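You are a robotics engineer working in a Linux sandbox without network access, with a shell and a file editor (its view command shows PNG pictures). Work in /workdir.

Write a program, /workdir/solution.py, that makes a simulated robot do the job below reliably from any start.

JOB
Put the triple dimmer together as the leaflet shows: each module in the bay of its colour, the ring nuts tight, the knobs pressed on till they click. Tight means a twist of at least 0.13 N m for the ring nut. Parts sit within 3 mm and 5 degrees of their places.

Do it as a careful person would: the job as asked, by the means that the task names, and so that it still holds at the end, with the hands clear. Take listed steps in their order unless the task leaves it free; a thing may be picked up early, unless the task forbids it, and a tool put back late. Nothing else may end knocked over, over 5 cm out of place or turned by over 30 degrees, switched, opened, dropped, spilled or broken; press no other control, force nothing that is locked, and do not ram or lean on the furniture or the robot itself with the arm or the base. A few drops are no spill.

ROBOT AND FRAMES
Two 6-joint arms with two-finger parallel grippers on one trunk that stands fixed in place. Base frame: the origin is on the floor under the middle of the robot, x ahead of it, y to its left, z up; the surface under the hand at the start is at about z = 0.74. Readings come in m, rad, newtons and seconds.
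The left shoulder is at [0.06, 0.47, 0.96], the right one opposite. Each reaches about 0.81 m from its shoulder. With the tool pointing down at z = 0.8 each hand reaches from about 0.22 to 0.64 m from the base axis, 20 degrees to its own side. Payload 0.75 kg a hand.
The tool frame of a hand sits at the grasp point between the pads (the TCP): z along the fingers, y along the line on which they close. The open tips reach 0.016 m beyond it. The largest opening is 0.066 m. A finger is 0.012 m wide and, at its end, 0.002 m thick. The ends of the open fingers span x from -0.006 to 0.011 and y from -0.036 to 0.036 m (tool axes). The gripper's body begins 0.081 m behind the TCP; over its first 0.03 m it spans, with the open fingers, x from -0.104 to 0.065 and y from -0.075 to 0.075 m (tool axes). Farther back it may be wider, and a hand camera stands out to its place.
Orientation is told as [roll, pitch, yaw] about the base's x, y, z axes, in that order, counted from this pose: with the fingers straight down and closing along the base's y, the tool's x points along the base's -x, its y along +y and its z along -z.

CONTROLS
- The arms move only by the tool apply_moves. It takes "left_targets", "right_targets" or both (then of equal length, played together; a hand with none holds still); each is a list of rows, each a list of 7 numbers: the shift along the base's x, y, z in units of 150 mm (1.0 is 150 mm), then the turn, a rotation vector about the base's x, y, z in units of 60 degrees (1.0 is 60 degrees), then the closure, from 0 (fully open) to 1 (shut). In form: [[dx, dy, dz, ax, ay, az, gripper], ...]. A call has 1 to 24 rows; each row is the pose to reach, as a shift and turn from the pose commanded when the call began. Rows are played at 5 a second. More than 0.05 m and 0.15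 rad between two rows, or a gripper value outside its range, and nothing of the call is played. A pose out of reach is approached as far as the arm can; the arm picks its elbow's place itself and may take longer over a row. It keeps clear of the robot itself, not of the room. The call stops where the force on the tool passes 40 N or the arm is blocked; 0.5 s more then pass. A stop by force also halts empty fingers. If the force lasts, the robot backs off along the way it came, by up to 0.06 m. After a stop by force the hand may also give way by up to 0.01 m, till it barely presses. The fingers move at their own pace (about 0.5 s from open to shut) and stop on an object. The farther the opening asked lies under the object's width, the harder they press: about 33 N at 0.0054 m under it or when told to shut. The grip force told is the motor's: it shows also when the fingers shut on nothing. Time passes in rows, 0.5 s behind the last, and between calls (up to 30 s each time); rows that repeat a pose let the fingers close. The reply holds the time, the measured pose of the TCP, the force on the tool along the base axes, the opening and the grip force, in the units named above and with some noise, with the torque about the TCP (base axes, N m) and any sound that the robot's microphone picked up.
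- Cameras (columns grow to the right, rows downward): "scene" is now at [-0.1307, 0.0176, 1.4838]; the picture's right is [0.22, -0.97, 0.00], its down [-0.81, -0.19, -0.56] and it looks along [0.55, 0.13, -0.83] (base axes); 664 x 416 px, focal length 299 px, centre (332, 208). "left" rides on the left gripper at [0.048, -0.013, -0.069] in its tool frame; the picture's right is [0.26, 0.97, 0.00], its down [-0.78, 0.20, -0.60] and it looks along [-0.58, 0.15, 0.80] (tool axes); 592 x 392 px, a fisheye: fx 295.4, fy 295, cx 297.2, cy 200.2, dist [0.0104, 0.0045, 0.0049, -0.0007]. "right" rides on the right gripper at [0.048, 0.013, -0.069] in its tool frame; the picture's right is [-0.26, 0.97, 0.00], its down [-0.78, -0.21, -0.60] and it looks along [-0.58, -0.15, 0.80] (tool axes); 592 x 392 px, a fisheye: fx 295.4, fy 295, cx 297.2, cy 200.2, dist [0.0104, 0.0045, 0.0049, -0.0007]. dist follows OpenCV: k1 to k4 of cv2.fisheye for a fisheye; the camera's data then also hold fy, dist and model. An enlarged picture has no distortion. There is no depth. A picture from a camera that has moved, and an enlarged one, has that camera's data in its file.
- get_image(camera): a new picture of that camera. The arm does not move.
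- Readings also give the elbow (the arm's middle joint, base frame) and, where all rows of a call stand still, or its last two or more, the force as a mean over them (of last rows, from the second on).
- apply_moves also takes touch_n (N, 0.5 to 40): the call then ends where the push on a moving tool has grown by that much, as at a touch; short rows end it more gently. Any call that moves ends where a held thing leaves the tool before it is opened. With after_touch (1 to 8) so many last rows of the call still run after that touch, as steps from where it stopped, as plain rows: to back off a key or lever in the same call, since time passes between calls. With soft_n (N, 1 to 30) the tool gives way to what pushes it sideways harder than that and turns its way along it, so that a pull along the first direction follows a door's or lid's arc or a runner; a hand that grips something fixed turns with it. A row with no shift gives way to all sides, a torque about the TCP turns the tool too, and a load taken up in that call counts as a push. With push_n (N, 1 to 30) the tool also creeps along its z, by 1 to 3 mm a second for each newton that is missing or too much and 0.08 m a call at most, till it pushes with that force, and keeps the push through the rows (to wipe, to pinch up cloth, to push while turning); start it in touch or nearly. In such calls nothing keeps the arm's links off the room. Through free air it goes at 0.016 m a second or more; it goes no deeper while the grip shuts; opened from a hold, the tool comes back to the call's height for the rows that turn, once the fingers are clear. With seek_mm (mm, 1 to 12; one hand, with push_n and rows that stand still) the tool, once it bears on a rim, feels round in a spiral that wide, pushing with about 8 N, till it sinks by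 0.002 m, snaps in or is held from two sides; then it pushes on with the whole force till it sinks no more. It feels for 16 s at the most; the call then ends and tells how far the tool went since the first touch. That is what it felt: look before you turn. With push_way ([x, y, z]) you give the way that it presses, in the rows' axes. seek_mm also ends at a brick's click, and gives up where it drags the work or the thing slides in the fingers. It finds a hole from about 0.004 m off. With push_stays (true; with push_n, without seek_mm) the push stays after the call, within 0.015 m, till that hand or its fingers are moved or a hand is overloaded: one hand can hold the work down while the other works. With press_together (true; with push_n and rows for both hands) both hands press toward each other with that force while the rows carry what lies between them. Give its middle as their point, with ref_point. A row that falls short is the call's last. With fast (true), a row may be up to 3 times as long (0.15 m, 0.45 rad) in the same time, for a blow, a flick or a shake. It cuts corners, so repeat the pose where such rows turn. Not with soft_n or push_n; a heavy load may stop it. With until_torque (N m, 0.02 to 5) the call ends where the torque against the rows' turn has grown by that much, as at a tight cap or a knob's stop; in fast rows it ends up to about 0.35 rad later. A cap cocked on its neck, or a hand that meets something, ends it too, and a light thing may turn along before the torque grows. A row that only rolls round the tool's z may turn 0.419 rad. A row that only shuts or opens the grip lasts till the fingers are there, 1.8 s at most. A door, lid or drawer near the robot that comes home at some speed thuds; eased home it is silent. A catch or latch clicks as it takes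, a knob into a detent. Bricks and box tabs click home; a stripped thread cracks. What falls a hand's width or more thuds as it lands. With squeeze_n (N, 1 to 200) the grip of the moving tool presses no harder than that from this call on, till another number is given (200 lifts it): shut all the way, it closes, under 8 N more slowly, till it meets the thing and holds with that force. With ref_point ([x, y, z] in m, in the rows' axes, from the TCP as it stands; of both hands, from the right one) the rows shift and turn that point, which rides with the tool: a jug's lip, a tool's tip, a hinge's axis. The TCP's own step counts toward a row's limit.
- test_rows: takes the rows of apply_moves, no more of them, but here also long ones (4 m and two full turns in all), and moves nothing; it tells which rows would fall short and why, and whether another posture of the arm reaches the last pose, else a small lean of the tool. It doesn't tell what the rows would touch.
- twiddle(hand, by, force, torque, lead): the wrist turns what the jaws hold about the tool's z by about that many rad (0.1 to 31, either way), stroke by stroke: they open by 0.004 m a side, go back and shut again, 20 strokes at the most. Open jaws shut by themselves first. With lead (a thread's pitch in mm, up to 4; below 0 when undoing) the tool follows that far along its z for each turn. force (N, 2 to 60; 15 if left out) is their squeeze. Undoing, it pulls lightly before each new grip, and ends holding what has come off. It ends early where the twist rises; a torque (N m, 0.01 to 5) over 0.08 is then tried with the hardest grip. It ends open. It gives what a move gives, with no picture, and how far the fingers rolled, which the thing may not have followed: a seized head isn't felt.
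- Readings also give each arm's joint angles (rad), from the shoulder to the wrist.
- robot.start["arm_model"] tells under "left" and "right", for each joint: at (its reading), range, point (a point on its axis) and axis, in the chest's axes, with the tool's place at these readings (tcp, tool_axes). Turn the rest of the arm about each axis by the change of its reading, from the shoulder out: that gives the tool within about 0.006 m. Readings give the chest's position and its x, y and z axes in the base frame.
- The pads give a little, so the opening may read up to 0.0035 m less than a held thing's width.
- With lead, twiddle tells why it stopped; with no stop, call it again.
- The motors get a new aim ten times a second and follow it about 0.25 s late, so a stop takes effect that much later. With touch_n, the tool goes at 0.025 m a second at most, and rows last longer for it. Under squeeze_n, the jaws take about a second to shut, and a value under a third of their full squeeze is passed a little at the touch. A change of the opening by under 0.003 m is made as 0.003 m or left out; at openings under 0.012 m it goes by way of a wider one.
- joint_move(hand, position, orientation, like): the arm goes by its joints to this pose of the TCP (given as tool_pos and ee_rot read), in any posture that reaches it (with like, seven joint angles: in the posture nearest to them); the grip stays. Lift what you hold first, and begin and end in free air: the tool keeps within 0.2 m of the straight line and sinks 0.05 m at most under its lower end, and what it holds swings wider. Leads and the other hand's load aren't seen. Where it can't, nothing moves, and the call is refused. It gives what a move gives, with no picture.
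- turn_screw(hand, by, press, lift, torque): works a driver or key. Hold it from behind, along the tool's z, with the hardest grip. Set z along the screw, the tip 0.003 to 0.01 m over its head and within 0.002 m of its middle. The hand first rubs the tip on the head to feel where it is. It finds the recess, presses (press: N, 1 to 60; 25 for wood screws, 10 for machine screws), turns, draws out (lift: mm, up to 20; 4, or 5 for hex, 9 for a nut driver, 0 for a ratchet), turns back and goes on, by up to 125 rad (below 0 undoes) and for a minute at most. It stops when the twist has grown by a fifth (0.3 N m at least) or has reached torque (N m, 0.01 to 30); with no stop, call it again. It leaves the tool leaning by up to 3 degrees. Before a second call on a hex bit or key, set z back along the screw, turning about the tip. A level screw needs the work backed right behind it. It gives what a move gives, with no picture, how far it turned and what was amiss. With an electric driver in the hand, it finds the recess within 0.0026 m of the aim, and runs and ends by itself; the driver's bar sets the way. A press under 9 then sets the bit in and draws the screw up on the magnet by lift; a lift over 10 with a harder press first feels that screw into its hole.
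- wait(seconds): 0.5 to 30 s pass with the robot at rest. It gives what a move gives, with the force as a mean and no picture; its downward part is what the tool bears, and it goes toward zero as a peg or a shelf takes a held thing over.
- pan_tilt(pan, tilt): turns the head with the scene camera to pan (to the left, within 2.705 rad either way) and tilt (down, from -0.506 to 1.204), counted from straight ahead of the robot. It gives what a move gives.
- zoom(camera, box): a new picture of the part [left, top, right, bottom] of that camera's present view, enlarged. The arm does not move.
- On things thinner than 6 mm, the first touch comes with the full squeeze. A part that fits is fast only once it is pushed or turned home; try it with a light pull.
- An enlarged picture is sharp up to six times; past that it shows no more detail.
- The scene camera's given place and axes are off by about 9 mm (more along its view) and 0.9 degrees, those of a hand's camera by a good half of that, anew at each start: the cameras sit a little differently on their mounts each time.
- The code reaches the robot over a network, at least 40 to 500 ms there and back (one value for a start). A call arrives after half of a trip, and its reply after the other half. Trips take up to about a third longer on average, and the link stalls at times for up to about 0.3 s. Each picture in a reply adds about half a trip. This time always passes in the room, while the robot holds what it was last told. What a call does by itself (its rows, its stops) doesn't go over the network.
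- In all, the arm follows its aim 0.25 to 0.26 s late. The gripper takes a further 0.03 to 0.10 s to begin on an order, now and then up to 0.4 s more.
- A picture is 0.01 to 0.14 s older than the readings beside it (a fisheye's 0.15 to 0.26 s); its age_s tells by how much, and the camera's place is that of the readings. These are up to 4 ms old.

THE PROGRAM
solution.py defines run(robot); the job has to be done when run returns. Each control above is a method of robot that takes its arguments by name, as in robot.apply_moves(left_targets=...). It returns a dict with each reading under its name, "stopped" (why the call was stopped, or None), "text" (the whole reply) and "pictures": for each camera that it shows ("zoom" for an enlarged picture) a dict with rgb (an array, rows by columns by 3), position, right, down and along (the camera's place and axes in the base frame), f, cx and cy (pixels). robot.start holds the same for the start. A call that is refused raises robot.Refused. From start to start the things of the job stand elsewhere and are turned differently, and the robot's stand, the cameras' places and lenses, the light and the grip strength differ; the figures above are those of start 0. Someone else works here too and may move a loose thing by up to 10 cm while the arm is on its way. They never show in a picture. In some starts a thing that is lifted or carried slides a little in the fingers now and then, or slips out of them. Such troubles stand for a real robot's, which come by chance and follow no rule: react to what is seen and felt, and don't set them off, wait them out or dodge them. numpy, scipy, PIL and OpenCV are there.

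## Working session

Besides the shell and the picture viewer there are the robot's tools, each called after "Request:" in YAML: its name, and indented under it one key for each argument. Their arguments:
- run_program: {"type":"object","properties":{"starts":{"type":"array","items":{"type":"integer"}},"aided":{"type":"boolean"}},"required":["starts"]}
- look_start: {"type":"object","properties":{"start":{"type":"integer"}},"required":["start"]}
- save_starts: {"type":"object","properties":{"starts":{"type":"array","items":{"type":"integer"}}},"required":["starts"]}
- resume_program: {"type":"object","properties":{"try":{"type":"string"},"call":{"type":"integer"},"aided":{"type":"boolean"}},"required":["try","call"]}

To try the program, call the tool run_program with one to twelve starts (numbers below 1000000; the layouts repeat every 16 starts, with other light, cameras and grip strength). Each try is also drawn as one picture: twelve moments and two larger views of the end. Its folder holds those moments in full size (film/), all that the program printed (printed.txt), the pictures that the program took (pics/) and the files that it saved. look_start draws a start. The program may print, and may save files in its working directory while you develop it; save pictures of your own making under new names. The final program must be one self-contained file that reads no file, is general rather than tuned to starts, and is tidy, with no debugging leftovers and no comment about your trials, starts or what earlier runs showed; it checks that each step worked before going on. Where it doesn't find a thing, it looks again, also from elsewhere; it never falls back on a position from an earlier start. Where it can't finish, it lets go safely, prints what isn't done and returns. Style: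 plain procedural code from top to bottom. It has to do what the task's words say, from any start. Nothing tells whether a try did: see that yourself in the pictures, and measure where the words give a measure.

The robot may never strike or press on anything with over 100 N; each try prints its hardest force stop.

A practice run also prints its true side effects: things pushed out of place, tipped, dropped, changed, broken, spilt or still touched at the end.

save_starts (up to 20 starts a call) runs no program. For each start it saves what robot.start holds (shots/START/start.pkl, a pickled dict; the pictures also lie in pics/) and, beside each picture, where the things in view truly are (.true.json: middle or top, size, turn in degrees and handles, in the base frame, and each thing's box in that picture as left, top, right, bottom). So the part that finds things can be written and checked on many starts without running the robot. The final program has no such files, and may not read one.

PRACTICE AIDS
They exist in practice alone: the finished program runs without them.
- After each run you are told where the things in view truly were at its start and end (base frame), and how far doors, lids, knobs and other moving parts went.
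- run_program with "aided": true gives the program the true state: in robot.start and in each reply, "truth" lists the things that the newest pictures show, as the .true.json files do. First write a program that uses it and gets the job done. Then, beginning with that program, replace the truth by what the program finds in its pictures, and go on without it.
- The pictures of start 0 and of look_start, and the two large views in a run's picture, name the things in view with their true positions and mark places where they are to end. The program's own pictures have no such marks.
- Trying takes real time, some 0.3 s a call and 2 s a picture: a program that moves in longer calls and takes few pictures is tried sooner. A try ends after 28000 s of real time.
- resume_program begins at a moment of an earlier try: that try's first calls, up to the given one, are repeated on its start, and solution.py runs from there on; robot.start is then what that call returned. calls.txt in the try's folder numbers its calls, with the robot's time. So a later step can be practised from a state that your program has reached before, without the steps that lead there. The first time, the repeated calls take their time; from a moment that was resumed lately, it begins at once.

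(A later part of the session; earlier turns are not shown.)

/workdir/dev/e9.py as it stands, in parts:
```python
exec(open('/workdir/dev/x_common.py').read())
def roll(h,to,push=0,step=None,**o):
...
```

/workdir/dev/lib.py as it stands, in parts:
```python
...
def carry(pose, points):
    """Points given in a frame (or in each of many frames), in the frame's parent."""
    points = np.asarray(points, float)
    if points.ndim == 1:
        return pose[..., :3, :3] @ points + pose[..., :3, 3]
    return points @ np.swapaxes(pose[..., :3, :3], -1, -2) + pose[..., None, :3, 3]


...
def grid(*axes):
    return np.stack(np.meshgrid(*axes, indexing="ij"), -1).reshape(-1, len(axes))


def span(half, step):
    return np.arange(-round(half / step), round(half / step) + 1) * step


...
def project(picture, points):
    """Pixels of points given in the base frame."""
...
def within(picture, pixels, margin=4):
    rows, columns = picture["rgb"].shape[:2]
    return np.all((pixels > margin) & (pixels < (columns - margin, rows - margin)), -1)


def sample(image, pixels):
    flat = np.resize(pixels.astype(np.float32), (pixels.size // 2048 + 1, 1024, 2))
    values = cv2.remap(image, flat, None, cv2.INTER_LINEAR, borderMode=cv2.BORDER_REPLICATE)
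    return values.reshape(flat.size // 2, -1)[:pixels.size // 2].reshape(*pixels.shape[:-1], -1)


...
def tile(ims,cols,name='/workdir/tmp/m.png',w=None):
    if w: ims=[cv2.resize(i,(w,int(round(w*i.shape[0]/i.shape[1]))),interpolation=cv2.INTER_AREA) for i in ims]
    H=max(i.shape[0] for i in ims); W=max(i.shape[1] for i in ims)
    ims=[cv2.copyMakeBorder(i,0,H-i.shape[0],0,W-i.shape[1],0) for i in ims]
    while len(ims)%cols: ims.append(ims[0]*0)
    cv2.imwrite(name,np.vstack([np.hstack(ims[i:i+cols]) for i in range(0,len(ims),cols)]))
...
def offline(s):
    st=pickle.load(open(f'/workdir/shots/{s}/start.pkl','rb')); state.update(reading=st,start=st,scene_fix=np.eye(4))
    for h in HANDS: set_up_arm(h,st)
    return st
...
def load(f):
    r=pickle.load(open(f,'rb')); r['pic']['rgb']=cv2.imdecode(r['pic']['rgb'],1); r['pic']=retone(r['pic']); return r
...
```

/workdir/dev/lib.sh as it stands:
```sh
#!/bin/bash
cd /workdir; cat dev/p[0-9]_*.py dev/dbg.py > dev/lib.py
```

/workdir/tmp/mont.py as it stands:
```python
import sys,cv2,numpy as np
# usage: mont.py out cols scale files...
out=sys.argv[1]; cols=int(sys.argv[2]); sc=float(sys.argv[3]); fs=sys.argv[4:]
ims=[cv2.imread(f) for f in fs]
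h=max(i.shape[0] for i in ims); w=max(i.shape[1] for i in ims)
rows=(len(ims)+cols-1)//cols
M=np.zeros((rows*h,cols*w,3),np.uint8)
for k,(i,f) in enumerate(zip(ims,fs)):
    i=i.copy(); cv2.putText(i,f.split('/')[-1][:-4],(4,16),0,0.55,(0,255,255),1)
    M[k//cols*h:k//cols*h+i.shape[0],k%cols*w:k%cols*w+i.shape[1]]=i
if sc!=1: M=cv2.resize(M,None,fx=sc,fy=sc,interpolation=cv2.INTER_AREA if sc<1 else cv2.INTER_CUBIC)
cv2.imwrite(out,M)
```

Request:
run_program:
  starts: [32,33,34,35,36,37,38,40,41,42,43,44]
  aided: true

```text
start 32: the program ran to its end; ended at 131 s after 53 calls; force stops 0; side effects: none; picture: runs/025_start32/film.png
truly, at the start (base frame, m): blue dimmer module middle [0.246, 0.187, 0.753], turned 3.0 degrees; red dimmer module middle [0.543, 0.08, 0.778], turned -127.0 degrees; green dimmer module middle [0.498, 0.312, 0.773], turned -27.0 degrees; insulating shield middle [0.395, -0.255, 0.762], turned -90.0 degrees; brass face plate middle [0.495, -0.255, 0.762], turned -90.0 degrees; ring nut middle [0.551, -0.001, 0.756], turned -134.0 degrees; ring nut middle [0.445, 0.132, 0.756], turned -15.0 degrees; ring nut middle [0.575, 0.283, 0.756], turned -86.0 degrees; brass knob middle [0.497, 0.163, 0.764], turned -170.0 degrees; brass knob middle [0.622, 0.22, 0.754], turned -90.0 degrees; brass knob middle [0.369, 0.254, 0.764], turned -150.0 degrees; dimmer housing middle [0.43, -0.03, 0.767], turned -90.0 degrees; dimmer board middle [0.44, -0.03, 0.75], turned -90.0 degrees; grey t-shirt middle [0.403, 0.498, 0.781], its own corners (two of the hem, then the upper outer ends) [[0.534, 0.497, 0.743], [0.387, 0.474, 0.742], [0.5, 0.602, 0.741], [0.488, 0.431, 0.741]], the middle of its top edge [0.273, 0.523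, 0.747], 13% lying open; leaflet middle [0.732, -0.145, 0.873], turned -92.0 degrees
truly, at the end (base frame, m): blue dimmer module middle [0.246, 0.187, 0.753], turned 3.0 degrees; red dimmer module middle [0.543, 0.08, 0.778], turned -127.0 degrees; green dimmer module middle [0.498, 0.312, 0.773], turned -27.0 degrees; insulating shield middle [0.395, -0.255, 0.762], turned -90.0 degrees; brass face plate middle [0.495, -0.255, 0.762], turned -90.0 degrees; ring nut middle [0.551, -0.001, 0.756], turned -134.0 degrees; ring nut middle [0.445, 0.132, 0.756], turned -15.0 degrees; ring nut middle [0.575, 0.283, 0.756], turned -86.0 degrees; brass knob middle [0.497, 0.163, 0.764], turned -170.0 degrees; brass knob middle [0.622, 0.22, 0.754], turned -90.0 degrees; brass knob middle [0.369, 0.254, 0.764], turned -150.0 degrees; dimmer housing middle [0.43, -0.03, 0.767], turned -90.0 degrees; dimmer board middle [0.44, -0.03, 0.75], turned -90.0 degrees; leaflet middle [0.732, -0.145, 0.873], turned -92.0 degrees
CK cal calls 33 t 81.8
9 3 real 231

start 33: the program ran to its end; ended at 104 s after 42 calls; force stops 0; side effects: none; picture: runs/025_start33/film.png
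truly, at the start (base frame, m): blue dimmer module middle [0.611, 0.279, 0.773], turned -81.0 degrees; red dimmer module middle [0.391, 0.254, 0.778], turned -110.0 degrees; green dimmer module middle [0.569, 0.101, 0.778], turned -131.0 degrees; insulating shield middle [0.395, -0.205, 0.762], turned -90.0 degrees; brass face plate middle [0.495, -0.205, 0.762], turned -90.0 degrees; ring nut middle [0.575, 0.321, 0.756], turned -84.0 degrees; ring nut middle [0.373, 0.153, 0.756], turned -103.0 degrees; ring nut middle [0.563, 0.16, 0.756], turned 124.0 degrees; brass knob middle [0.445, 0.178, 0.764], turned -85.0 degrees; brass knob middle [0.584, 0.017, 0.764], turned 4.0 degrees; brass knob middle [0.306, -0.11, 0.764], turned 168.0 degrees; dimmer housing middle [0.43, 0.02, 0.767], turned -90.0 degrees; dimmer board middle [0.44, 0.02, 0.75], turned -90.0 degrees; grey t-shirt middle [0.403, 0.548, 0.781], its own corners (two of the hem, then the upper outer ends) [[0.534, 0.547, 0.743], [0.387, 0.524, 0.742], [0.5, 0.652, 0.741], [0.488, 0.481, 0.741]], the middle of its top edge [0.273, 0.573, 0.747], 13% lying open; leaflet middle [0.736, 0.029, 0.873], turned -90.0 degrees
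truly, at the end (base frame, m): blue dimmer module middle [0.611, 0.279, 0.773], turned -81.0 degrees; red dimmer module middle [0.391, 0.254, 0.778], turned -110.0 degrees; green dimmer module middle [0.569, 0.101, 0.778], turned -131.0 degrees; insulating shield middle [0.395, -0.205, 0.762], turned -90.0 degrees; brass face plate middle [0.495, -0.205, 0.762], turned -90.0 degrees; ring nut middle [0.575, 0.321, 0.756], turned -84.0 degrees; ring nut middle [0.373, 0.153, 0.756], turned -103.0 degrees; ring nut middle [0.563, 0.16, 0.756], turned 124.0 degrees; brass knob middle [0.445, 0.178, 0.764], turned -85.0 degrees; brass knob middle [0.584, 0.017, 0.764], turned 4.0 degrees; brass knob middle [0.306, -0.11, 0.764], turned 168.0 degrees; leaflet middle [0.736, 0.029, 0.873], turned -90.0 degrees; dimmer housing middle [0.43, 0.02, 0.767], turned -90.0 degrees; dimmer board middle [0.44, 0.02, 0.75], turned -90.0 degrees; grey t-shirt middle [0.403, 0.548, 0.781], its own corners (two of the hem, then the upper outer ends) [[0.534, 0.547, 0.743], [0.387, 0.524, 0.742], [0.5, 0.652, 0.741], [0.488, 0.481, 0.741]], the middle of its top edge [0.273, 0.573, 0.747], 13% lying open
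CK cal calls 33 t 83.0
9 1 real 198

start 34: the program ran to its end; ended at 123 s after 47 calls; force stops 0; side effects: none; picture: runs/025_start34/film.png
truly, at the start (base frame, m): blue dimmer module middle [0.613, 0.254, 0.778], turned 82.0 degrees; red dimmer module middle [0.506, 0.247, 0.778], turned -152.0 degrees; green dimmer module middle [0.574, 0.071, 0.778], turned -50.0 degrees; insulating shield middle [0.445, -0.205, 0.762], turned -90.0 degrees; brass face plate middle [0.545, -0.205, 0.762], turned -90.0 degrees; ring nut middle [0.377, 0.352, 0.75], turned -178.0 degrees; ring nut middle [0.543, -0.022, 0.756], turned 52.0 degrees; ring nut middle [0.452, 0.184, 0.756], turned 114.0 degrees; brass knob middle [0.398, 0.164, 0.764], turned 135.0 degrees; brass knob middle [0.5, 0.368, 0.754], turned -6.0 degrees; brass knob middle [0.341, 0.23, 0.764], turned 29.0 degrees; dimmer housing middle [0.48, 0.02, 0.767], turned -90.0 degrees; dimmer board middle [0.49, 0.02, 0.75], turned -90.0 degrees
truly, at the end (base frame, m): blue dimmer module middle [0.613, 0.254, 0.778], turned 82.0 degrees; red dimmer module middle [0.506, 0.247, 0.778], turned -152.0 degrees; green dimmer module middle [0.574, 0.071, 0.778], turned -50.0 degrees; insulating shield middle [0.445, -0.205, 0.762], turned -90.0 degrees; brass face plate middle [0.545, -0.205, 0.762], turned -90.0 degrees; ring nut middle [0.377, 0.352, 0.75], turned -178.0 degrees; ring nut middle [0.543, -0.022, 0.756], turned 52.0 degrees; ring nut middle [0.452, 0.184, 0.756], turned 114.0 degrees; brass knob middle [0.398, 0.164, 0.764], turned 135.0 degrees; brass knob middle [0.5, 0.368, 0.754], turned -6.0 degrees; brass knob middle [0.341, 0.23, 0.764], turned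 29.0 degrees; dimmer housing middle [0.48, 0.02, 0.767], turned -90.0 degrees; dimmer board middle [0.49, 0.02, 0.75], turned -90.0 degrees; leaflet middle [0.784, 0.05, 0.873], turned -85.0 degrees
CK cal calls 33 t 84.5
9 2 real 223

start 35: the program ran to its end; ended at 107 s after 44 calls; force stops 0; side effects: none; picture: runs/025_start35/film.png
truly, at the start (base frame, m): blue dimmer module middle [0.308, 0.093, 0.778], turned 31.0 degrees; red dimmer module middle [0.462, 0.087, 0.778], turned -86.0 degrees; green dimmer module middle [0.514, 0.332, 0.753], turned -178.0 degrees; insulating shield middle [0.395, -0.255, 0.762], turned -90.0 degrees; brass face plate middle [0.495, -0.255, 0.762], turned -90.0 degrees; ring nut middle [0.574, 0.234, 0.756], turned -170.0 degrees; ring nut middle [0.578, 0.013, 0.756], turned -163.0 degrees; ring nut middle [0.573, 0.115, 0.756], turned 95.0 degrees; brass knob middle [0.549, 0.074, 0.764], turned -174.0 degrees; brass knob middle [0.309, 0.354, 0.752], turned -41.0 degrees; brass knob middle [0.545, 0.159, 0.764], turned -92.0 degrees; dimmer housing middle [0.43, -0.03, 0.767], turned -90.0 degrees; dimmer board middle [0.44, -0.03, 0.75], turned -90.0 degrees
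truly, at the end (base frame, m): blue dimmer module middle [0.308, 0.093, 0.778], turned 31.0 degrees; red dimmer module middle [0.462, 0.087, 0.778], turned -86.0 degrees; green dimmer module middle [0.514, 0.332, 0.753], turned -178.0 degrees; insulating shield middle [0.395, -0.255, 0.762], turned -90.0 degrees; brass face plate middle [0.495, -0.255, 0.762], turned -90.0 degrees; ring nut middle [0.574, 0.234, 0.756], turned -170.0 degrees; ring nut middle [0.578, 0.013, 0.756], turned -163.0 degrees; ring nut middle [0.573, 0.115, 0.756], turned 95.0 degrees; brass knob middle [0.549, 0.074, 0.764], turned -174.0 degrees; brass knob middle [0.309, 0.354, 0.752], turned -41.0 degrees; brass knob middle [0.545, 0.159, 0.764], turned -92.0 degrees; leaflet middle [0.737, 0.042, 0.873], turned -97.0 degrees; dimmer housing middle [0.43, -0.03, 0.767], turned -90.0 degrees; dimmer board middle [0.44, -0.03, 0.75], turned -90.0 degrees; grey t-shirt middle [0.403, 0.498, 0.781], its own corners (two of the hem, then the upper outer ends) [[0.534, 0.497, 0.743], [0.387, 0.474, 0.742], [0.5, 0.602, 0.741], [0.488, 0.431, 0.741]], the middle of its top edge [0.273, 0.523, 0.747], 13% lying open
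CK cal calls 32 t 77.8
9 2 real 186

start 36: the program ran to its end; ended at 104 s after 40 calls; force stops 0; side effects: none; picture: runs/025_start36/film.png
truly, at the start (base frame, m): blue dimmer module middle [0.368, 0.137, 0.778], turned 69.0 degrees; red dimmer module middle [0.462, 0.12, 0.778], turned -17.0 degrees; green dimmer module middle [0.544, 0.268, 0.778], turned -77.0 degrees; insulating shield middle [0.395, -0.255, 0.762], turned -90.0 degrees; brass face plate middle [0.495, -0.255, 0.762], turned -90.0 degrees; ring nut middle [0.458, 0.284, 0.756], turned -102.0 degrees; ring nut middle [0.464, 0.216, 0.756], turned -164.0 degrees; ring nut middle [0.309, 0.299, 0.75], turned 165.0 degrees; brass knob middle [0.312, 0.235, 0.764], turned -81.0 degrees; brass knob middle [0.305, 0.141, 0.764], turned 95.0 degrees; brass knob middle [0.526, 0.036, 0.764], turned -149.0 degrees; dimmer housing middle [0.43, -0.03, 0.767], turned -90.0 degrees; dimmer board middle [0.44, -0.03, 0.75], turned -90.0 degrees; grey t-shirt middle [0.403, 0.498, 0.781], its own corners (two of the hem, then the upper outer ends) [[0.534, 0.497, 0.743], [0.387, 0.474, 0.742], [0.5, 0.602, 0.741], [0.488, 0.431, 0.741]], the middle of its top edge [0.273, 0.523, 0.747], 13% lying open; leaflet middle [0.736, 0.053, 0.873], turned -97.0 degrees
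truly, at the end (base frame, m): blue dimmer module middle [0.368, 0.137, 0.778], turned 69.0 degrees; red dimmer module middle [0.462, 0.12, 0.778], turned -17.0 degrees; green dimmer module middle [0.544, 0.268, 0.778], turned -77.0 degrees; insulating shield middle [0.395, -0.255, 0.762], turned -90.0 degrees; brass face plate middle [0.495, -0.255, 0.762], turned -90.0 degrees; ring nut middle [0.458, 0.284, 0.756], turned -102.0 degrees; ring nut middle [0.464, 0.216, 0.756], turned -164.0 degrees; ring nut middle [0.309, 0.299, 0.75], turned 165.0 degrees; brass knob middle [0.312, 0.235, 0.764], turned -81.0 degrees; brass knob middle [0.305, 0.141, 0.764], turned 95.0 degrees; brass knob middle [0.526, 0.036, 0.764], turned -149.0 degrees; grey t-shirt middle [0.403, 0.498, 0.781], its own corners (two of the hem, then the upper outer ends) [[0.534, 0.497, 0.743], [0.387, 0.474, 0.742], [0.5, 0.602, 0.741], [0.488, 0.431, 0.741]], the middle of its top edge [0.273, 0.523, 0.747], 13% lying open; dimmer housing middle [0.43, -0.03, 0.767], turned -90.0 degrees; dimmer board middle [0.44, -0.03, 0.75], turned -90.0 degrees; leaflet middle [0.736, 0.053, 0.873], turned -97.0 degrees
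CK cal calls 32 t 83.3
9 1 real 180

start 37: the program ran to its end; ended at 97 s after 40 calls; force stops 0; side effects: none; picture: runs/025_start37/film.png
truly, at the start (base frame, m): blue dimmer module middle [0.313, 0.186, 0.778], turned -64.0 degrees; red dimmer module middle [0.554, -0.067, 0.778], turned -9.0 degrees; green dimmer module middle [0.575, 0.252, 0.778], turned -19.0 degrees; insulating shield middle [0.395, -0.255, 0.762], turned -90.0 degrees; brass face plate middle [0.495, -0.255, 0.762], turned -90.0 degrees; ring nut middle [0.479, 0.154, 0.756], turned -46.0 degrees; ring nut middle [0.551, 0.149, 0.756], turned 77.0 degrees; ring nut middle [0.562, 0.067, 0.756], turned -144.0 degrees; brass knob middle [0.436, 0.173, 0.764], turned -94.0 degrees; brass knob middle [0.566, 0.004, 0.764], turned 4.0 degrees; brass knob middle [0.264, 0.117, 0.754], turned 89.0 degrees; dimmer housing middle [0.43, -0.03, 0.767], turned -90.0 degrees; dimmer board middle [0.44, -0.03, 0.75], turned -90.0 degrees; grey t-shirt middle [0.403, 0.498, 0.781], its own corners (two of the hem, then the upper outer ends) [[0.534, 0.497, 0.743], [0.387, 0.474, 0.742], [0.5, 0.602, 0.741], [0.488, 0.431, 0.741]], the middle of its top edge [0.273, 0.523, 0.747], 13% lying open; leaflet middle [0.724, -0.105, 0.873], turned -90.0 degrees
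truly, at the end (base frame, m): blue dimmer module middle [0.313, 0.186, 0.778], turned -64.0 degrees; red dimmer module middle [0.554, -0.067, 0.778], turned -9.0 degrees; green dimmer module middle [0.575, 0.252, 0.778], turned -19.0 degrees; insulating shield middle [0.395, -0.255, 0.762], turned -90.0 degrees; brass face plate middle [0.495, -0.255, 0.762], turned -90.0 degrees; ring nut middle [0.479, 0.154, 0.756], turned -46.0 degrees; ring nut middle [0.551, 0.149, 0.756], turned 77.0 degrees; ring nut middle [0.562, 0.067, 0.756], turned -144.0 degrees; brass knob middle [0.436, 0.173, 0.764], turned -94.0 degrees; brass knob middle [0.566, 0.004, 0.764], turned 4.0 degrees; brass knob middle [0.264, 0.117, 0.754], turned 89.0 degrees; dimmer housing middle [0.43, -0.03, 0.767], turned -90.0 degrees; dimmer board middle [0.44, -0.03, 0.75], turned -90.0 degrees
CK cal calls 32 t 77.7
9 1 real 174

start 38: the program ran to its end; ended at 126 s after 46 calls; force stops 0; side effects: none; picture: runs/025_start38/film.png
truly, at the start (base frame, m): blue dimmer module middle [0.644, 0.201, 0.778], turned 178.0 degrees; red dimmer module middle [0.676, 0.064, 0.778], turned -174.0 degrees; green dimmer module middle [0.581, 0.388, 0.753], turned 2.0 degrees; insulating shield middle [0.495, -0.205, 0.762], turned -90.0 degrees; brass face plate middle [0.595, -0.205, 0.762], turned -90.0 degrees; ring nut middle [0.58, 0.19, 0.756], turned 156.0 degrees; ring nut middle [0.512, 0.2, 0.756], turned 172.0 degrees; ring nut middle [0.589, 0.139, 0.756], turned 102.0 degrees; brass knob middle [0.362, 0.236, 0.754], turned -86.0 degrees; brass knob middle [0.581, 0.266, 0.764], turned 4.0 degrees; brass knob middle [0.512, 0.159, 0.764], turned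 175.0 degrees; dimmer housing middle [0.53, 0.02, 0.767], turned -90.0 degrees; dimmer board middle [0.54, 0.02, 0.75], turned -90.0 degrees
truly, at the end (base frame, m): blue dimmer module middle [0.644, 0.201, 0.778], turned 178.0 degrees; red dimmer module middle [0.676, 0.064, 0.778], turned -174.0 degrees; green dimmer module middle [0.581, 0.388, 0.753], turned 2.0 degrees; insulating shield middle [0.495, -0.205, 0.762], turned -90.0 degrees; brass face plate middle [0.595, -0.205, 0.762], turned -90.0 degrees; ring nut middle [0.58, 0.19, 0.756], turned 156.0 degrees; ring nut middle [0.512, 0.2, 0.756], turned 172.0 degrees; ring nut middle [0.589, 0.139, 0.756], turned 102.0 degrees; brass knob middle [0.362, 0.236, 0.754], turned -86.0 degrees; brass knob middle [0.581, 0.266, 0.764], turned 4.0 degrees; brass knob middle [0.512, 0.159, 0.764], turned 175.0 degrees; dimmer housing middle [0.53, 0.02, 0.767], turned -90.0 degrees; dimmer board middle [0.54, 0.02, 0.75], turned -90.0 degrees; leaflet middle [0.817, -0.006, 0.873], turned -87.0 degrees; grey t-shirt middle [0.503, 0.548, 0.781], its own corners (two of the hem, then the upper outer ends) [[0.634, 0.547, 0.743], [0.487, 0.524, 0.742], [0.6, 0.652, 0.741], [0.588, 0.481, 0.741]], the middle of its top edge [0.373, 0.573, 0.747], 13% lying open
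CK cal calls 32 t 86.0
9 2 real 203

start 40: the program ran to its end; ended at 102 s after 41 calls; force stops 0; side effects: none; picture: runs/025_start40/film.png
truly, at the start (base frame, m): blue dimmer module middle [0.655, 0.156, 0.778], turned 100.0 degrees; red dimmer module middle [0.447, 0.231, 0.778], turned -76.0 degrees; green dimmer module middle [0.572, 0.276, 0.778], turned 178.0 degrees; insulating shield middle [0.495, -0.255, 0.762], turned -90.0 degrees; brass face plate middle [0.595, -0.255, 0.762], turned -90.0 degrees; ring nut middle [0.416, 0.186, 0.756], turned 73.0 degrees; ring nut middle [0.616, 0.301, 0.744], turned -20.0 degrees; ring nut middle [0.626, -0.125, 0.756], turned 73.0 degrees; brass knob middle [0.518, 0.254, 0.764], turned -65.0 degrees; brass knob middle [0.504, 0.19, 0.764], turned 69.0 degrees; brass knob middle [0.433, 0.139, 0.764], turned -69.0 degrees; grey t-shirt middle [0.502, 0.498, 0.781], its own corners (two of the hem, then the upper outer ends) [[0.634, 0.497, 0.743], [0.487, 0.474, 0.742], [0.599, 0.603, 0.741], [0.587, 0.432, 0.741]], the middle of its top edge [0.373, 0.523, 0.747], 13% lying open; dimmer housing middle [0.53, -0.03, 0.767], turned -90.0 degrees; dimmer board middle [0.54, -0.03, 0.75], turned -90.0 degrees
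truly, at the end (base frame, m): blue dimmer module middle [0.655, 0.156, 0.778], turned 100.0 degrees; red dimmer module middle [0.447, 0.231, 0.778], turned -76.0 degrees; green dimmer module middle [0.572, 0.276, 0.778], turned 178.0 degrees; insulating shield middle [0.495, -0.255, 0.762], turned -90.0 degrees; brass face plate middle [0.595, -0.255, 0.762], turned -90.0 degrees; ring nut middle [0.416, 0.186, 0.756], turned 73.0 degrees; ring nut middle [0.616, 0.301, 0.744], turned -20.0 degrees; ring nut middle [0.626, -0.125, 0.756], turned 73.0 degrees; brass knob middle [0.518, 0.254, 0.764], turned -65.0 degrees; brass knob middle [0.504, 0.19, 0.764], turned 69.0 degrees; brass knob middle [0.433, 0.139, 0.764], turned -69.0 degrees; dimmer housing middle [0.53, -0.03, 0.767], turned -90.0 degrees; dimmer board middle [0.54, -0.03, 0.75], turned -90.0 degrees; grey t-shirt middle [0.502, 0.498, 0.781], its own corners (two of the hem, then the upper outer ends) [[0.634, 0.497, 0.743], [0.487, 0.474, 0.742], [0.599, 0.603, 0.741], [0.587, 0.432, 0.741]], the middle of its top edge [0.373, 0.523, 0.747], 13% lying open
CK cal calls 32 t 79.3
9 1 real 196

start 41: the program ran to its end; ended at 124 s after 44 calls; force stops 0; side effects: none; picture: runs/025_start41/film.png
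truly, at the start (base frame, m): blue dimmer module middle [0.291, 0.208, 0.778], turned -21.0 degrees; red dimmer module middle [0.371, 0.239, 0.778], turned -37.0 degrees; green dimmer module middle [0.453, 0.337, 0.753], turned -138.0 degrees; insulating shield middle [0.395, -0.255, 0.762], turned -90.0 degrees; brass face plate middle [0.495, -0.255, 0.762], turned -90.0 degrees; ring nut middle [0.293, 0.299, 0.749], turned 122.0 degrees; ring nut middle [0.445, 0.129, 0.756], turned 100.0 degrees; ring nut middle [0.559, 0.004, 0.756], turned -101.0 degrees; brass knob middle [0.538, 0.242, 0.764], turned 47.0 degrees; brass knob middle [0.491, 0.011, 0.764], turned -67.0 degrees; brass knob middle [0.4, 0.109, 0.764], turned -91.0 degrees; dimmer housing middle [0.43, -0.03, 0.767], turned -90.0 degrees; dimmer board middle [0.44, -0.03, 0.75], turned -90.0 degrees; grey t-shirt middle [0.403, 0.498, 0.781], its own corners (two of the hem, then the upper outer ends) [[0.534, 0.497, 0.743], [0.387, 0.474, 0.742], [0.5, 0.602, 0.741], [0.488, 0.431, 0.741]], the middle of its top edge [0.273, 0.523, 0.747], 13% lying open; leaflet middle [0.746, -0.07, 0.873], turned -81.0 degrees
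truly, at the end (base frame, m): blue dimmer module middle [0.291, 0.208, 0.778], turned -21.0 degrees; red dimmer module middle [0.371, 0.239, 0.778], turned -37.0 degrees; green dimmer module middle [0.453, 0.337, 0.753], turned -138.0 degrees; insulating shield middle [0.395, -0.255, 0.762], turned -90.0 degrees; brass face plate middle [0.495, -0.255, 0.762], turned -90.0 degrees; ring nut middle [0.293, 0.299, 0.749], turned 122.0 degrees; ring nut middle [0.445, 0.129, 0.756], turned 100.0 degrees; ring nut middle [0.559, 0.004, 0.756], turned -101.0 degrees; brass knob middle [0.538, 0.242, 0.764], turned 47.0 degrees; brass knob middle [0.491, 0.011, 0.764], turned -67.0 degrees; brass knob middle [0.4, 0.109, 0.764], turned -91.0 degrees; dimmer housing middle [0.43, -0.03, 0.767], turned -90.0 degrees; dimmer board middle [0.44, -0.03, 0.75], turned -90.0 degrees; grey t-shirt middle [0.403, 0.498, 0.781], its own corners (two of the hem, then the upper outer ends) [[0.534, 0.497, 0.743], [0.387, 0.474, 0.742], [0.5, 0.602, 0.741], [0.488, 0.431, 0.741]], the middle of its top edge [0.273, 0.523, 0.747], 13% lying open; leaflet middle [0.746, -0.07, 0.873], turned -81.0 degrees
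CK cal calls 31 t 86.7
9 2 real 225

start 42: the program ran to its end; ended at 118 s after 46 calls; force stops 0; side effects: none; picture: runs/025_start42/film.png
truly, at the start (base frame, m): blue dimmer module middle [0.497, -0.082, 0.778], turned 41.0 degrees; red dimmer module middle [0.473, 0.116, 0.778], turned 178.0 degrees; green dimmer module middle [0.302, 0.177, 0.778], turned -5.0 degrees; insulating shield middle [0.395, -0.255, 0.762], turned -90.0 degrees; brass face plate middle [0.495, -0.255, 0.762], turned -90.0 degrees; ring nut middle [0.487, 0.297, 0.75], turned 117.0 degrees; ring nut middle [0.436, 0.232, 0.756], turned -107.0 degrees; ring nut middle [0.368, 0.207, 0.756], turned -79.0 degrees; brass knob middle [0.61, 0.031, 0.754], turned 94.0 degrees; brass knob middle [0.548, 0.086, 0.764], turned -26.0 degrees; brass knob middle [0.384, 0.13, 0.764], turned -134.0 degrees; dimmer housing middle [0.43, -0.03, 0.767], turned -90.0 degrees; dimmer board middle [0.44, -0.03, 0.75], turned -90.0 degrees; leaflet middle [0.741, -0.001, 0.873], turned -89.0 degrees
truly, at the end (base frame, m): blue dimmer module middle [0.497, -0.082, 0.778], turned 41.0 degrees; red dimmer module middle [0.473, 0.116, 0.778], turned 178.0 degrees; green dimmer module middle [0.302, 0.177, 0.778], turned -5.0 degrees; insulating shield middle [0.395, -0.255, 0.762], turned -90.0 degrees; brass face plate middle [0.495, -0.255, 0.762], turned -90.0 degrees; ring nut middle [0.487, 0.297, 0.75], turned 117.0 degrees; ring nut middle [0.436, 0.232, 0.756], turned -107.0 degrees; ring nut middle [0.368, 0.207, 0.756], turned -79.0 degrees; brass knob middle [0.61, 0.031, 0.754], turned 94.0 degrees; brass knob middle [0.548, 0.086, 0.764], turned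 -26.0 degrees; brass knob middle [0.384, 0.13, 0.764], turned -134.0 degrees; leaflet middle [0.741, -0.001, 0.873], turned -89.0 degrees; dimmer housing middle [0.43, -0.03, 0.767], turned -90.0 degrees; dimmer board middle [0.44, -0.03, 0.75], turned -90.0 degrees; grey t-shirt middle [0.403, 0.498, 0.781], its own corners (two of the hem, then the upper outer ends) [[0.534, 0.497, 0.743], [0.387, 0.474, 0.742], [0.5, 0.602, 0.741], [0.488, 0.431, 0.741]], the middle of its top edge [0.273, 0.523, 0.747], 13% lying open
CK cal calls 33 t 84.6
9 2 real 218

start 43: the program ran to its end; ended at 112 s after 45 calls; force stops 0; side effects: none; picture: runs/025_start43/film.png
truly, at the start (base frame, m): blue dimmer module middle [0.503, 0.338, 0.753], turned 162.0 degrees; red dimmer module middle [0.475, 0.11, 0.778], turned 175.0 degrees; green dimmer module middle [0.549, 0.311, 0.773], turned -12.0 degrees; insulating shield middle [0.395, -0.255, 0.762], turned -90.0 degrees; brass face plate middle [0.495, -0.255, 0.762], turned -90.0 degrees; ring nut middle [0.539, 0.238, 0.756], turned 166.0 degrees; ring nut middle [0.507, 0.166, 0.756], turned 133.0 degrees; ring nut middle [0.582, -0.13, 0.756], turned -126.0 degrees; brass knob middle [0.427, 0.138, 0.764], turned 115.0 degrees; brass knob middle [0.534, 0.061, 0.764], turned -168.0 degrees; brass knob middle [0.33, 0.252, 0.764], turned 1.0 degrees; dimmer housing middle [0.43, -0.03, 0.767], turned -90.0 degrees; dimmer board middle [0.44, -0.03, 0.75], turned -90.0 degrees; grey t-shirt middle [0.403, 0.498, 0.781], its own corners (two of the hem, then the upper outer ends) [[0.534, 0.497, 0.743], [0.387, 0.474, 0.742], [0.5, 0.602, 0.741], [0.488, 0.431, 0.741]], the middle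 of its top edge [0.273, 0.523, 0.747], 13% lying open; leaflet middle [0.767, -0.024, 0.873], turned -99.0 degrees
truly, at the end (base frame, m): blue dimmer module middle [0.503, 0.338, 0.753], turned 162.0 degrees; red dimmer module middle [0.475, 0.11, 0.778], turned 175.0 degrees; green dimmer module middle [0.549, 0.311, 0.773], turned -12.0 degrees; insulating shield middle [0.395, -0.255, 0.762], turned -90.0 degrees; brass face plate middle [0.495, -0.255, 0.762], turned -90.0 degrees; ring nut middle [0.539, 0.238, 0.756], turned 166.0 degrees; ring nut middle [0.507, 0.166, 0.756], turned 133.0 degrees; ring nut middle [0.582, -0.13, 0.756], turned -126.0 degrees; brass knob middle [0.427, 0.138, 0.764], turned 115.0 degrees; brass knob middle [0.534, 0.061, 0.764], turned -168.0 degrees; brass knob middle [0.33, 0.252, 0.764], turned 1.0 degrees; dimmer housing middle [0.43, -0.03, 0.767], turned -90.0 degrees; dimmer board middle [0.44, -0.03, 0.75], turned -90.0 degrees; grey t-shirt middle [0.403, 0.498, 0.781], its own corners (two of the hem, then the upper outer ends) [[0.534, 0.497, 0.743], [0.387, 0.474, 0.742], [0.5, 0.602, 0.741], [0.488, 0.431, 0.741]], the middle of its top edge [0.273, 0.523, 0.747], 13% lying open; leaflet middle [0.767, -0.024, 0.873], turned -99.0 degrees
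CK cal calls 33 t 83.7
9 2 real 214

start 44: the program ran to its end; ended at 146 s after 50 calls; force stops 0; side effects: none; picture: runs/025_start44/film.png
truly, at the start (base frame, m): blue dimmer module middle [0.238, 0.209, 0.753], turned -18.0 degrees; red dimmer module middle [0.586, 0.238, 0.778], turned 156.0 degrees; green dimmer module middle [0.235, 0.278, 0.753], turned 86.0 degrees; insulating shield middle [0.395, -0.255, 0.762], turned -90.0 degrees; brass face plate middle [0.495, -0.255, 0.762], turned -90.0 degrees; ring nut middle [0.509, 0.071, 0.756], turned 180.0 degrees; ring nut middle [0.524, -0.052, 0.756], turned 159.0 degrees; ring nut middle [0.581, 0.299, 0.749], turned 25.0 degrees; brass knob middle [0.307, 0.098, 0.764], turned -51.0 degrees; brass knob middle [0.585, 0.167, 0.764], turned 89.0 degrees; brass knob middle [0.419, 0.202, 0.764], turned 84.0 degrees; dimmer housing middle [0.43, -0.03, 0.767], turned -90.0 degrees; dimmer board middle [0.44, -0.03, 0.75], turned -90.0 degrees; grey t-shirt middle [0.402, 0.498, 0.781], its own corners (two of the hem, then the upper outer ends) [[0.534, 0.497, 0.743], [0.387, 0.474, 0.742], [0.499, 0.603, 0.741], [0.487, 0.432, 0.741]], the middle of its top edge [0.273, 0.523, 0.747], 13% lying open; leaflet middle [0.744, -0.057, 0.873], turned -97.0 degrees
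truly, at the end (base frame, m): blue dimmer module middle [0.238, 0.209, 0.753], turned -18.0 degrees; red dimmer module middle [0.586, 0.238, 0.778], turned 156.0 degrees; green dimmer module middle [0.235, 0.278, 0.753], turned 86.0 degrees; insulating shield middle [0.395, -0.255, 0.762], turned -90.0 degrees; brass face plate middle [0.495, -0.255, 0.762], turned -90.0 degrees; ring nut middle [0.509, 0.071, 0.756], turned 180.0 degrees; ring nut middle [0.524, -0.052, 0.756], turned 159.0 degrees; ring nut middle [0.581, 0.299, 0.749], turned 25.0 degrees; brass knob middle [0.307, 0.098, 0.764], turned -51.0 degrees; brass knob middle [0.419, 0.202, 0.764], turned 84.0 degrees; dimmer housing middle [0.43, -0.03, 0.767], turned -90.0 degrees; dimmer board middle [0.44, -0.03, 0.75], turned -90.0 degrees; leaflet middle [0.744, -0.057, 0.873], turned -97.0 degrees; grey t-shirt middle [0.402, 0.498, 0.781], its own corners (two of the hem, then the upper outer ends) [[0.534, 0.497, 0.743], [0.387, 0.474, 0.742], [0.499, 0.603, 0.741], [0.487, 0.432, 0.741]], the middle of its top edge [0.273, 0.523, 0.747], 13% lying open
CK cal calls 32 t 92.9
9 3 real 242
```

```bash
cd /workdir; python3 tmp/mont.py tmp/m.png 3 0.8 runs/025_start{32,33,34,35,36,37,38,40,41,42,43,44}/n/004.jpg
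```

```text
(no output)
```

View /workdir/tmp/m.png

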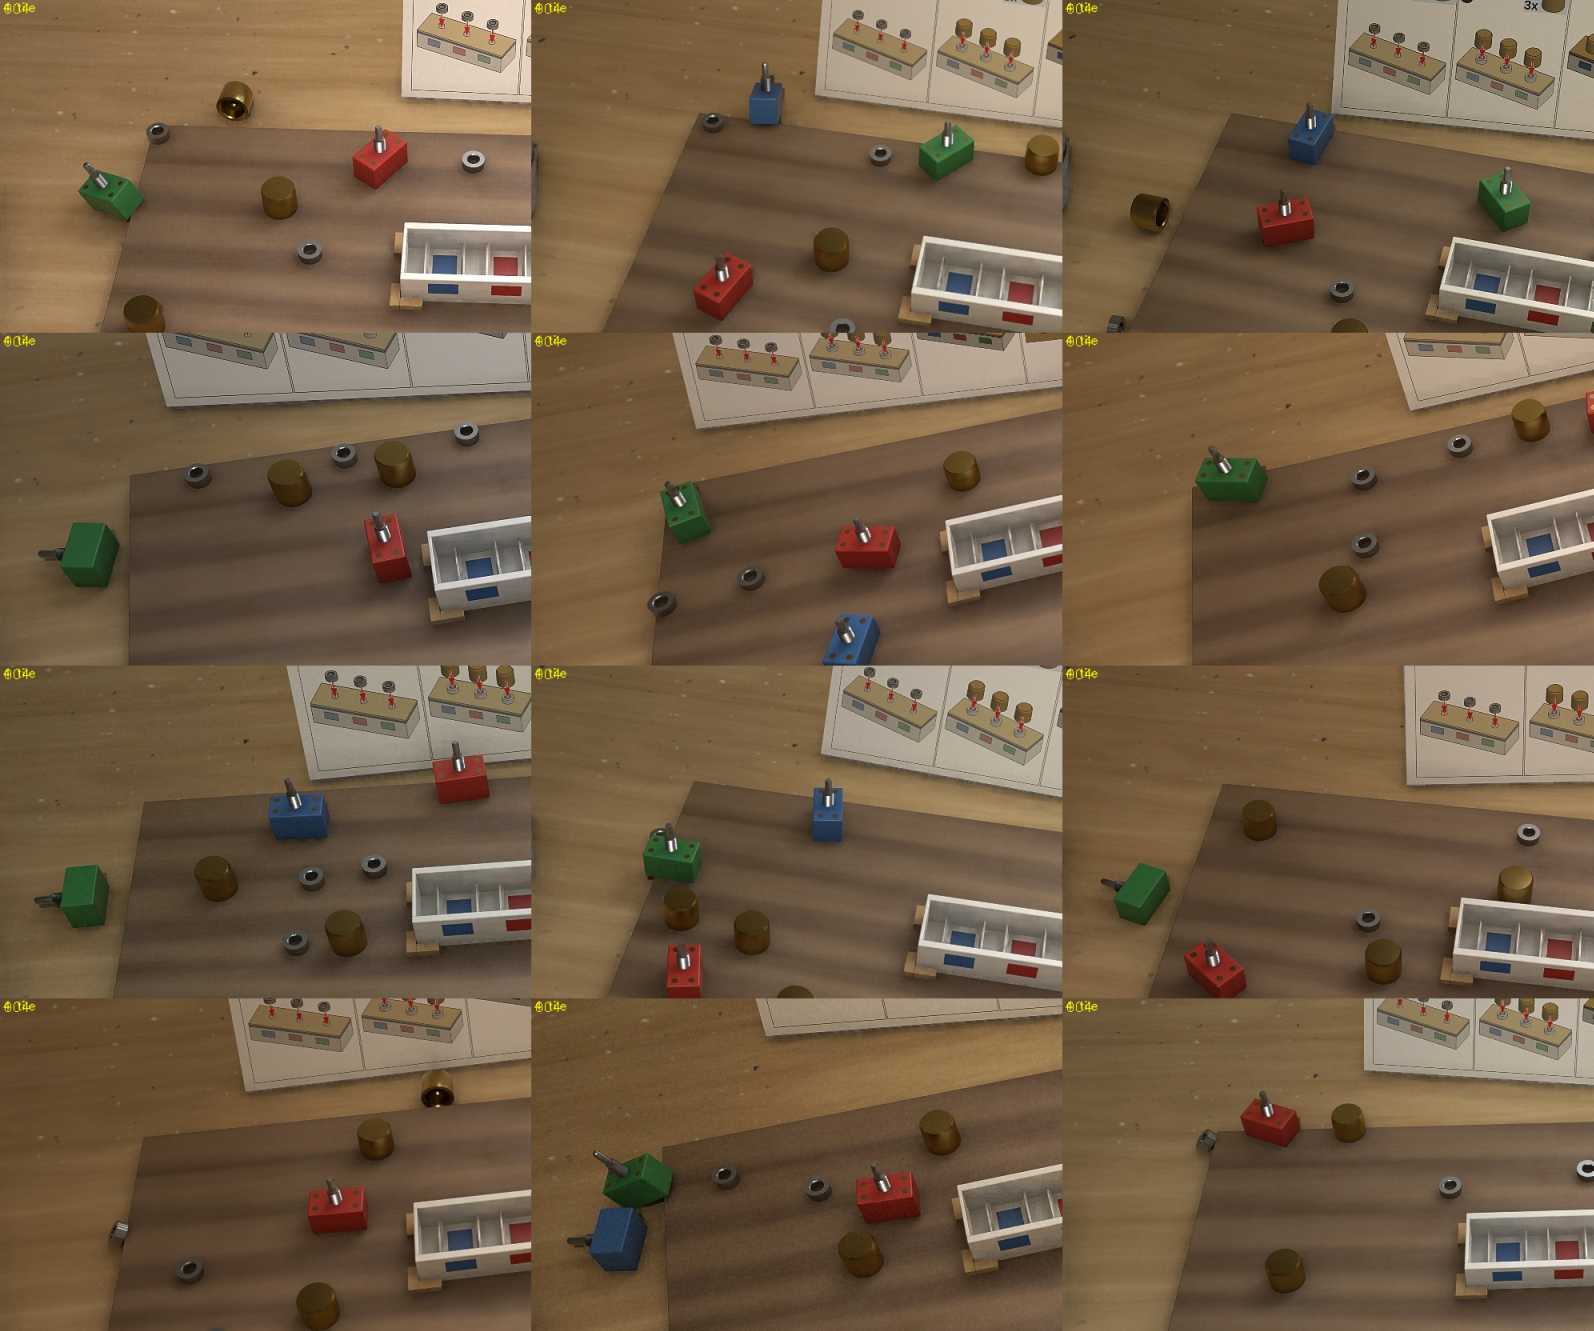

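```bash
cd /workdir; dev/lib.sh; cat > tmp/v1.py <<'EOF'
import sys; sys.path.insert(0,'/workdir/dev')
from lib import *
offline(0)
S=[32,33,34,35,36,37,38,40,41,42,43,44]
ims=[]
for s in S:
    r=load(f'/workdir/runs/025_start{s}/n/004.pkl'); p=r['pic']; H=r['housing']
    L=np.log(cv2.GaussianBlur(p['rgb'].astype(np.float32),(0,0),1.2)+4)
    pts=carry(H,grid(span(.13,.01)+.01,span(.3,.01),[0])); px=project(p,pts); px=px[within(p,px)]
    C=np.dstack([L[...,0]-L[...,1],L[...,2]-L[...,1],L[...,1]])
    m=np.median(sample(C,px),0)
    q=project(p,carry(H,np.array([[-.026,0.05,.03],[.026,.05,.03],[-.026,.02,.03],[0.026,.02,.03]]))); w=np.median(sample(C,q),0)
    print(s,m,w,m-w)
    D=C-m
    im=np.dstack([128+D[...,1]*300,128+D[...,2]*60,128+D[...,0]*500]).clip(0,255).astype(np.uint8)
    ims.append(im)
tile(ims,3,w=531)
EOF
python3 tmp/v1.py
```

```text
32 [ 0.23   -0.2373  4.6094] [ 0.0019 -0.016   5.5517] [ 0.2281 -0.2213 -0.9423]
33 [ 0.2238 -0.2695  4.4747] [ 0.0282 -0.067   5.4282] [ 0.1955 -0.2025 -0.9535]
34 [ 0.2103 -0.2788  4.4091] [ 0.036  -0.0839  5.3718] [ 0.1743 -0.1949 -0.9626]
35 [ 0.1842 -0.2012  4.3792] [ 0.0083 -0.0087  5.3683] [ 0.1759 -0.1925 -0.9891]
36 [ 0.2426 -0.2597  4.427 ] [ 0.0537 -0.0615  5.3665] [ 0.1888 -0.1982 -0.9395]
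37 [ 0.2561 -0.2865  4.4418] [ 0.0761 -0.0857  5.3952] [ 0.18   -0.2008 -0.9534]
38 [ 0.1778 -0.237   4.3303] [ 0.0007 -0.0415  5.3106] [ 0.1771 -0.1955 -0.9803]
40 [ 0.1998 -0.2418  4.4566] [ 0.0225 -0.0512  5.4096] [ 0.1773 -0.1906 -0.953 ]
41 [ 0.2381 -0.2623  4.4026] [ 0.0498 -0.0603  5.3403] [ 0.1884 -0.202  -0.9378]
42 [ 0.2632 -0.3039  4.2856] [ 0.0716 -0.0992  5.2823] [ 0.1916 -0.2047 -0.9968]
43 [ 0.2565 -0.3107  4.302 ] [ 0.0666 -0.101   5.2906] [ 0.1898 -0.2097 -0.9886]
44 [ 0.2012 -0.2458  4.4616] [ 0.0265 -0.0527  5.4033] [ 0.1748 -0.193  -0.9417]
```

View /workdir/tmp/m.png

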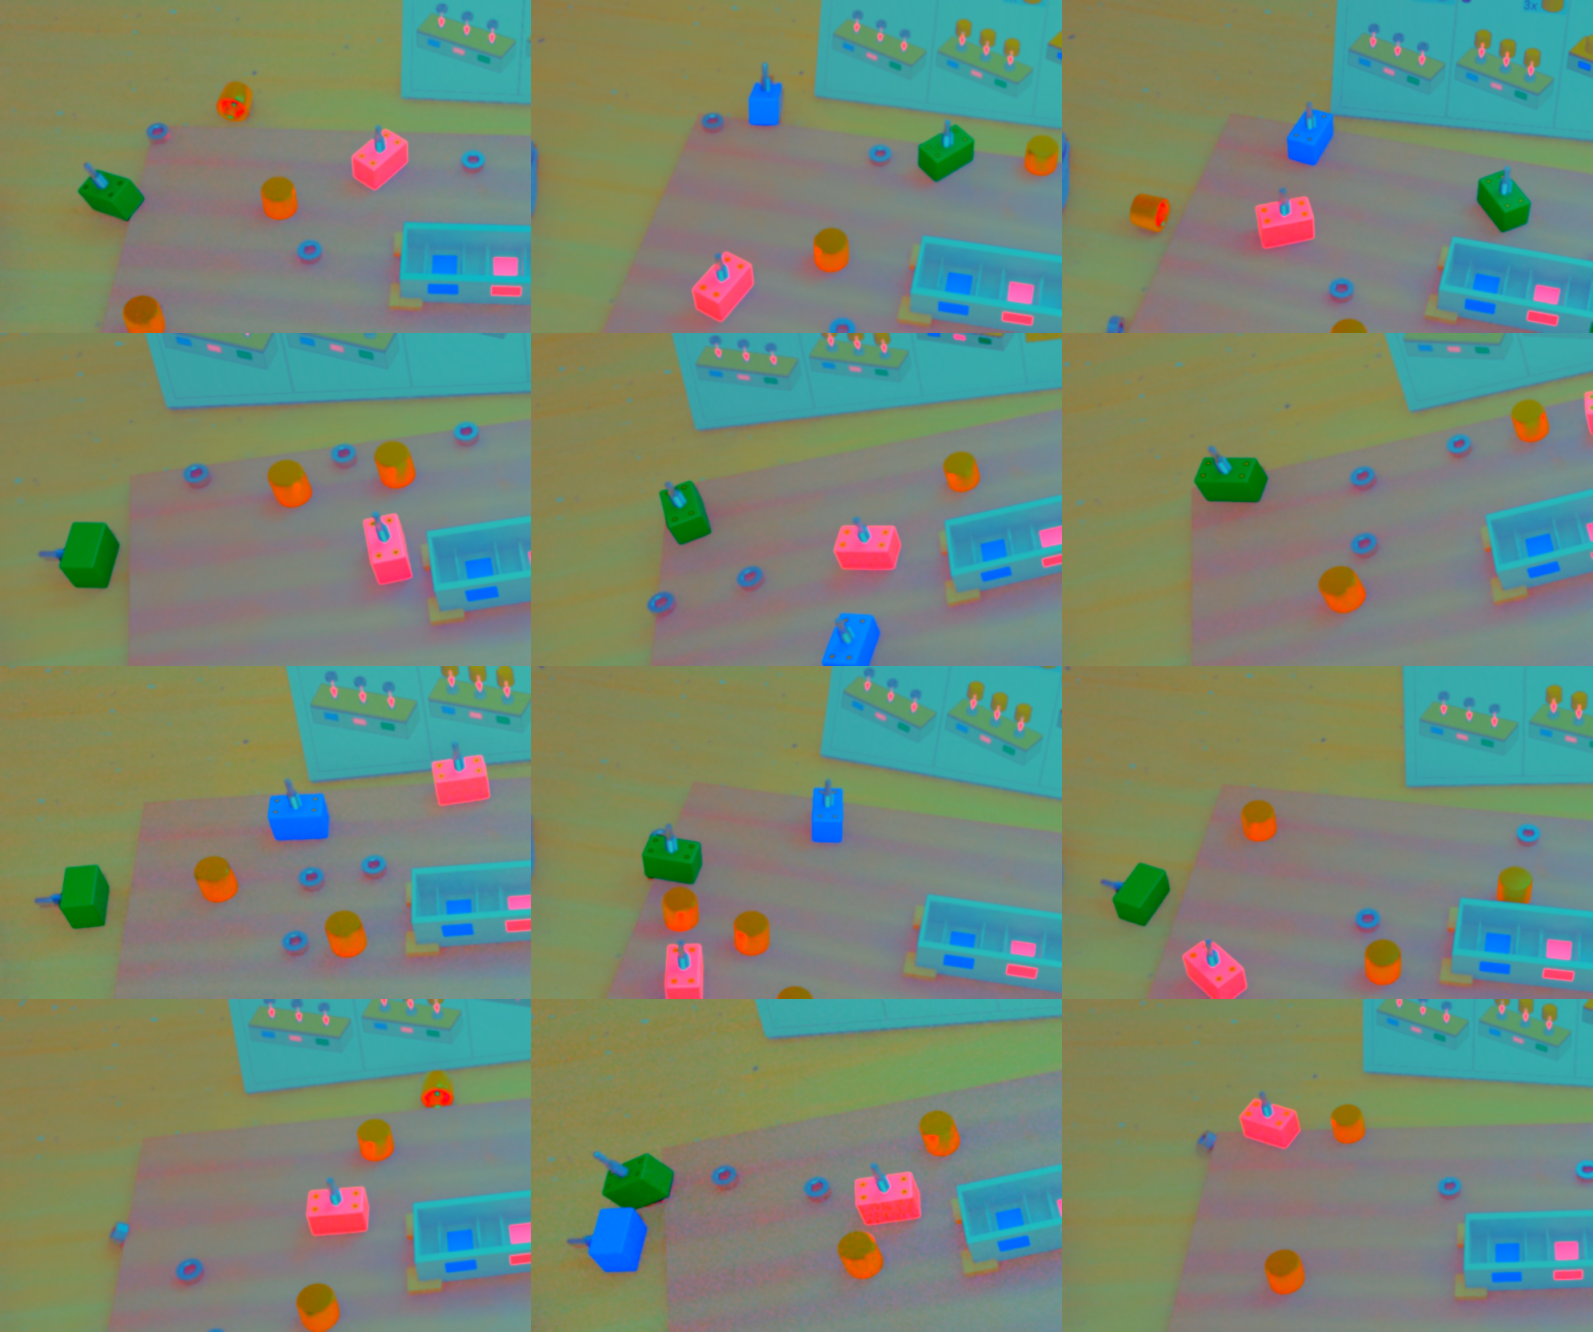

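```bash
cd /workdir; ls runs/025_start*/n/0{1[5-9],2?}.jpg 2>/dev/null | wc -l; python3 tmp/mont.py tmp/m.png 10 0.3 $(ls runs/025_start*/n/0{1[5-9],2?}.jpg 2>/dev/null)
```

```text
68
```

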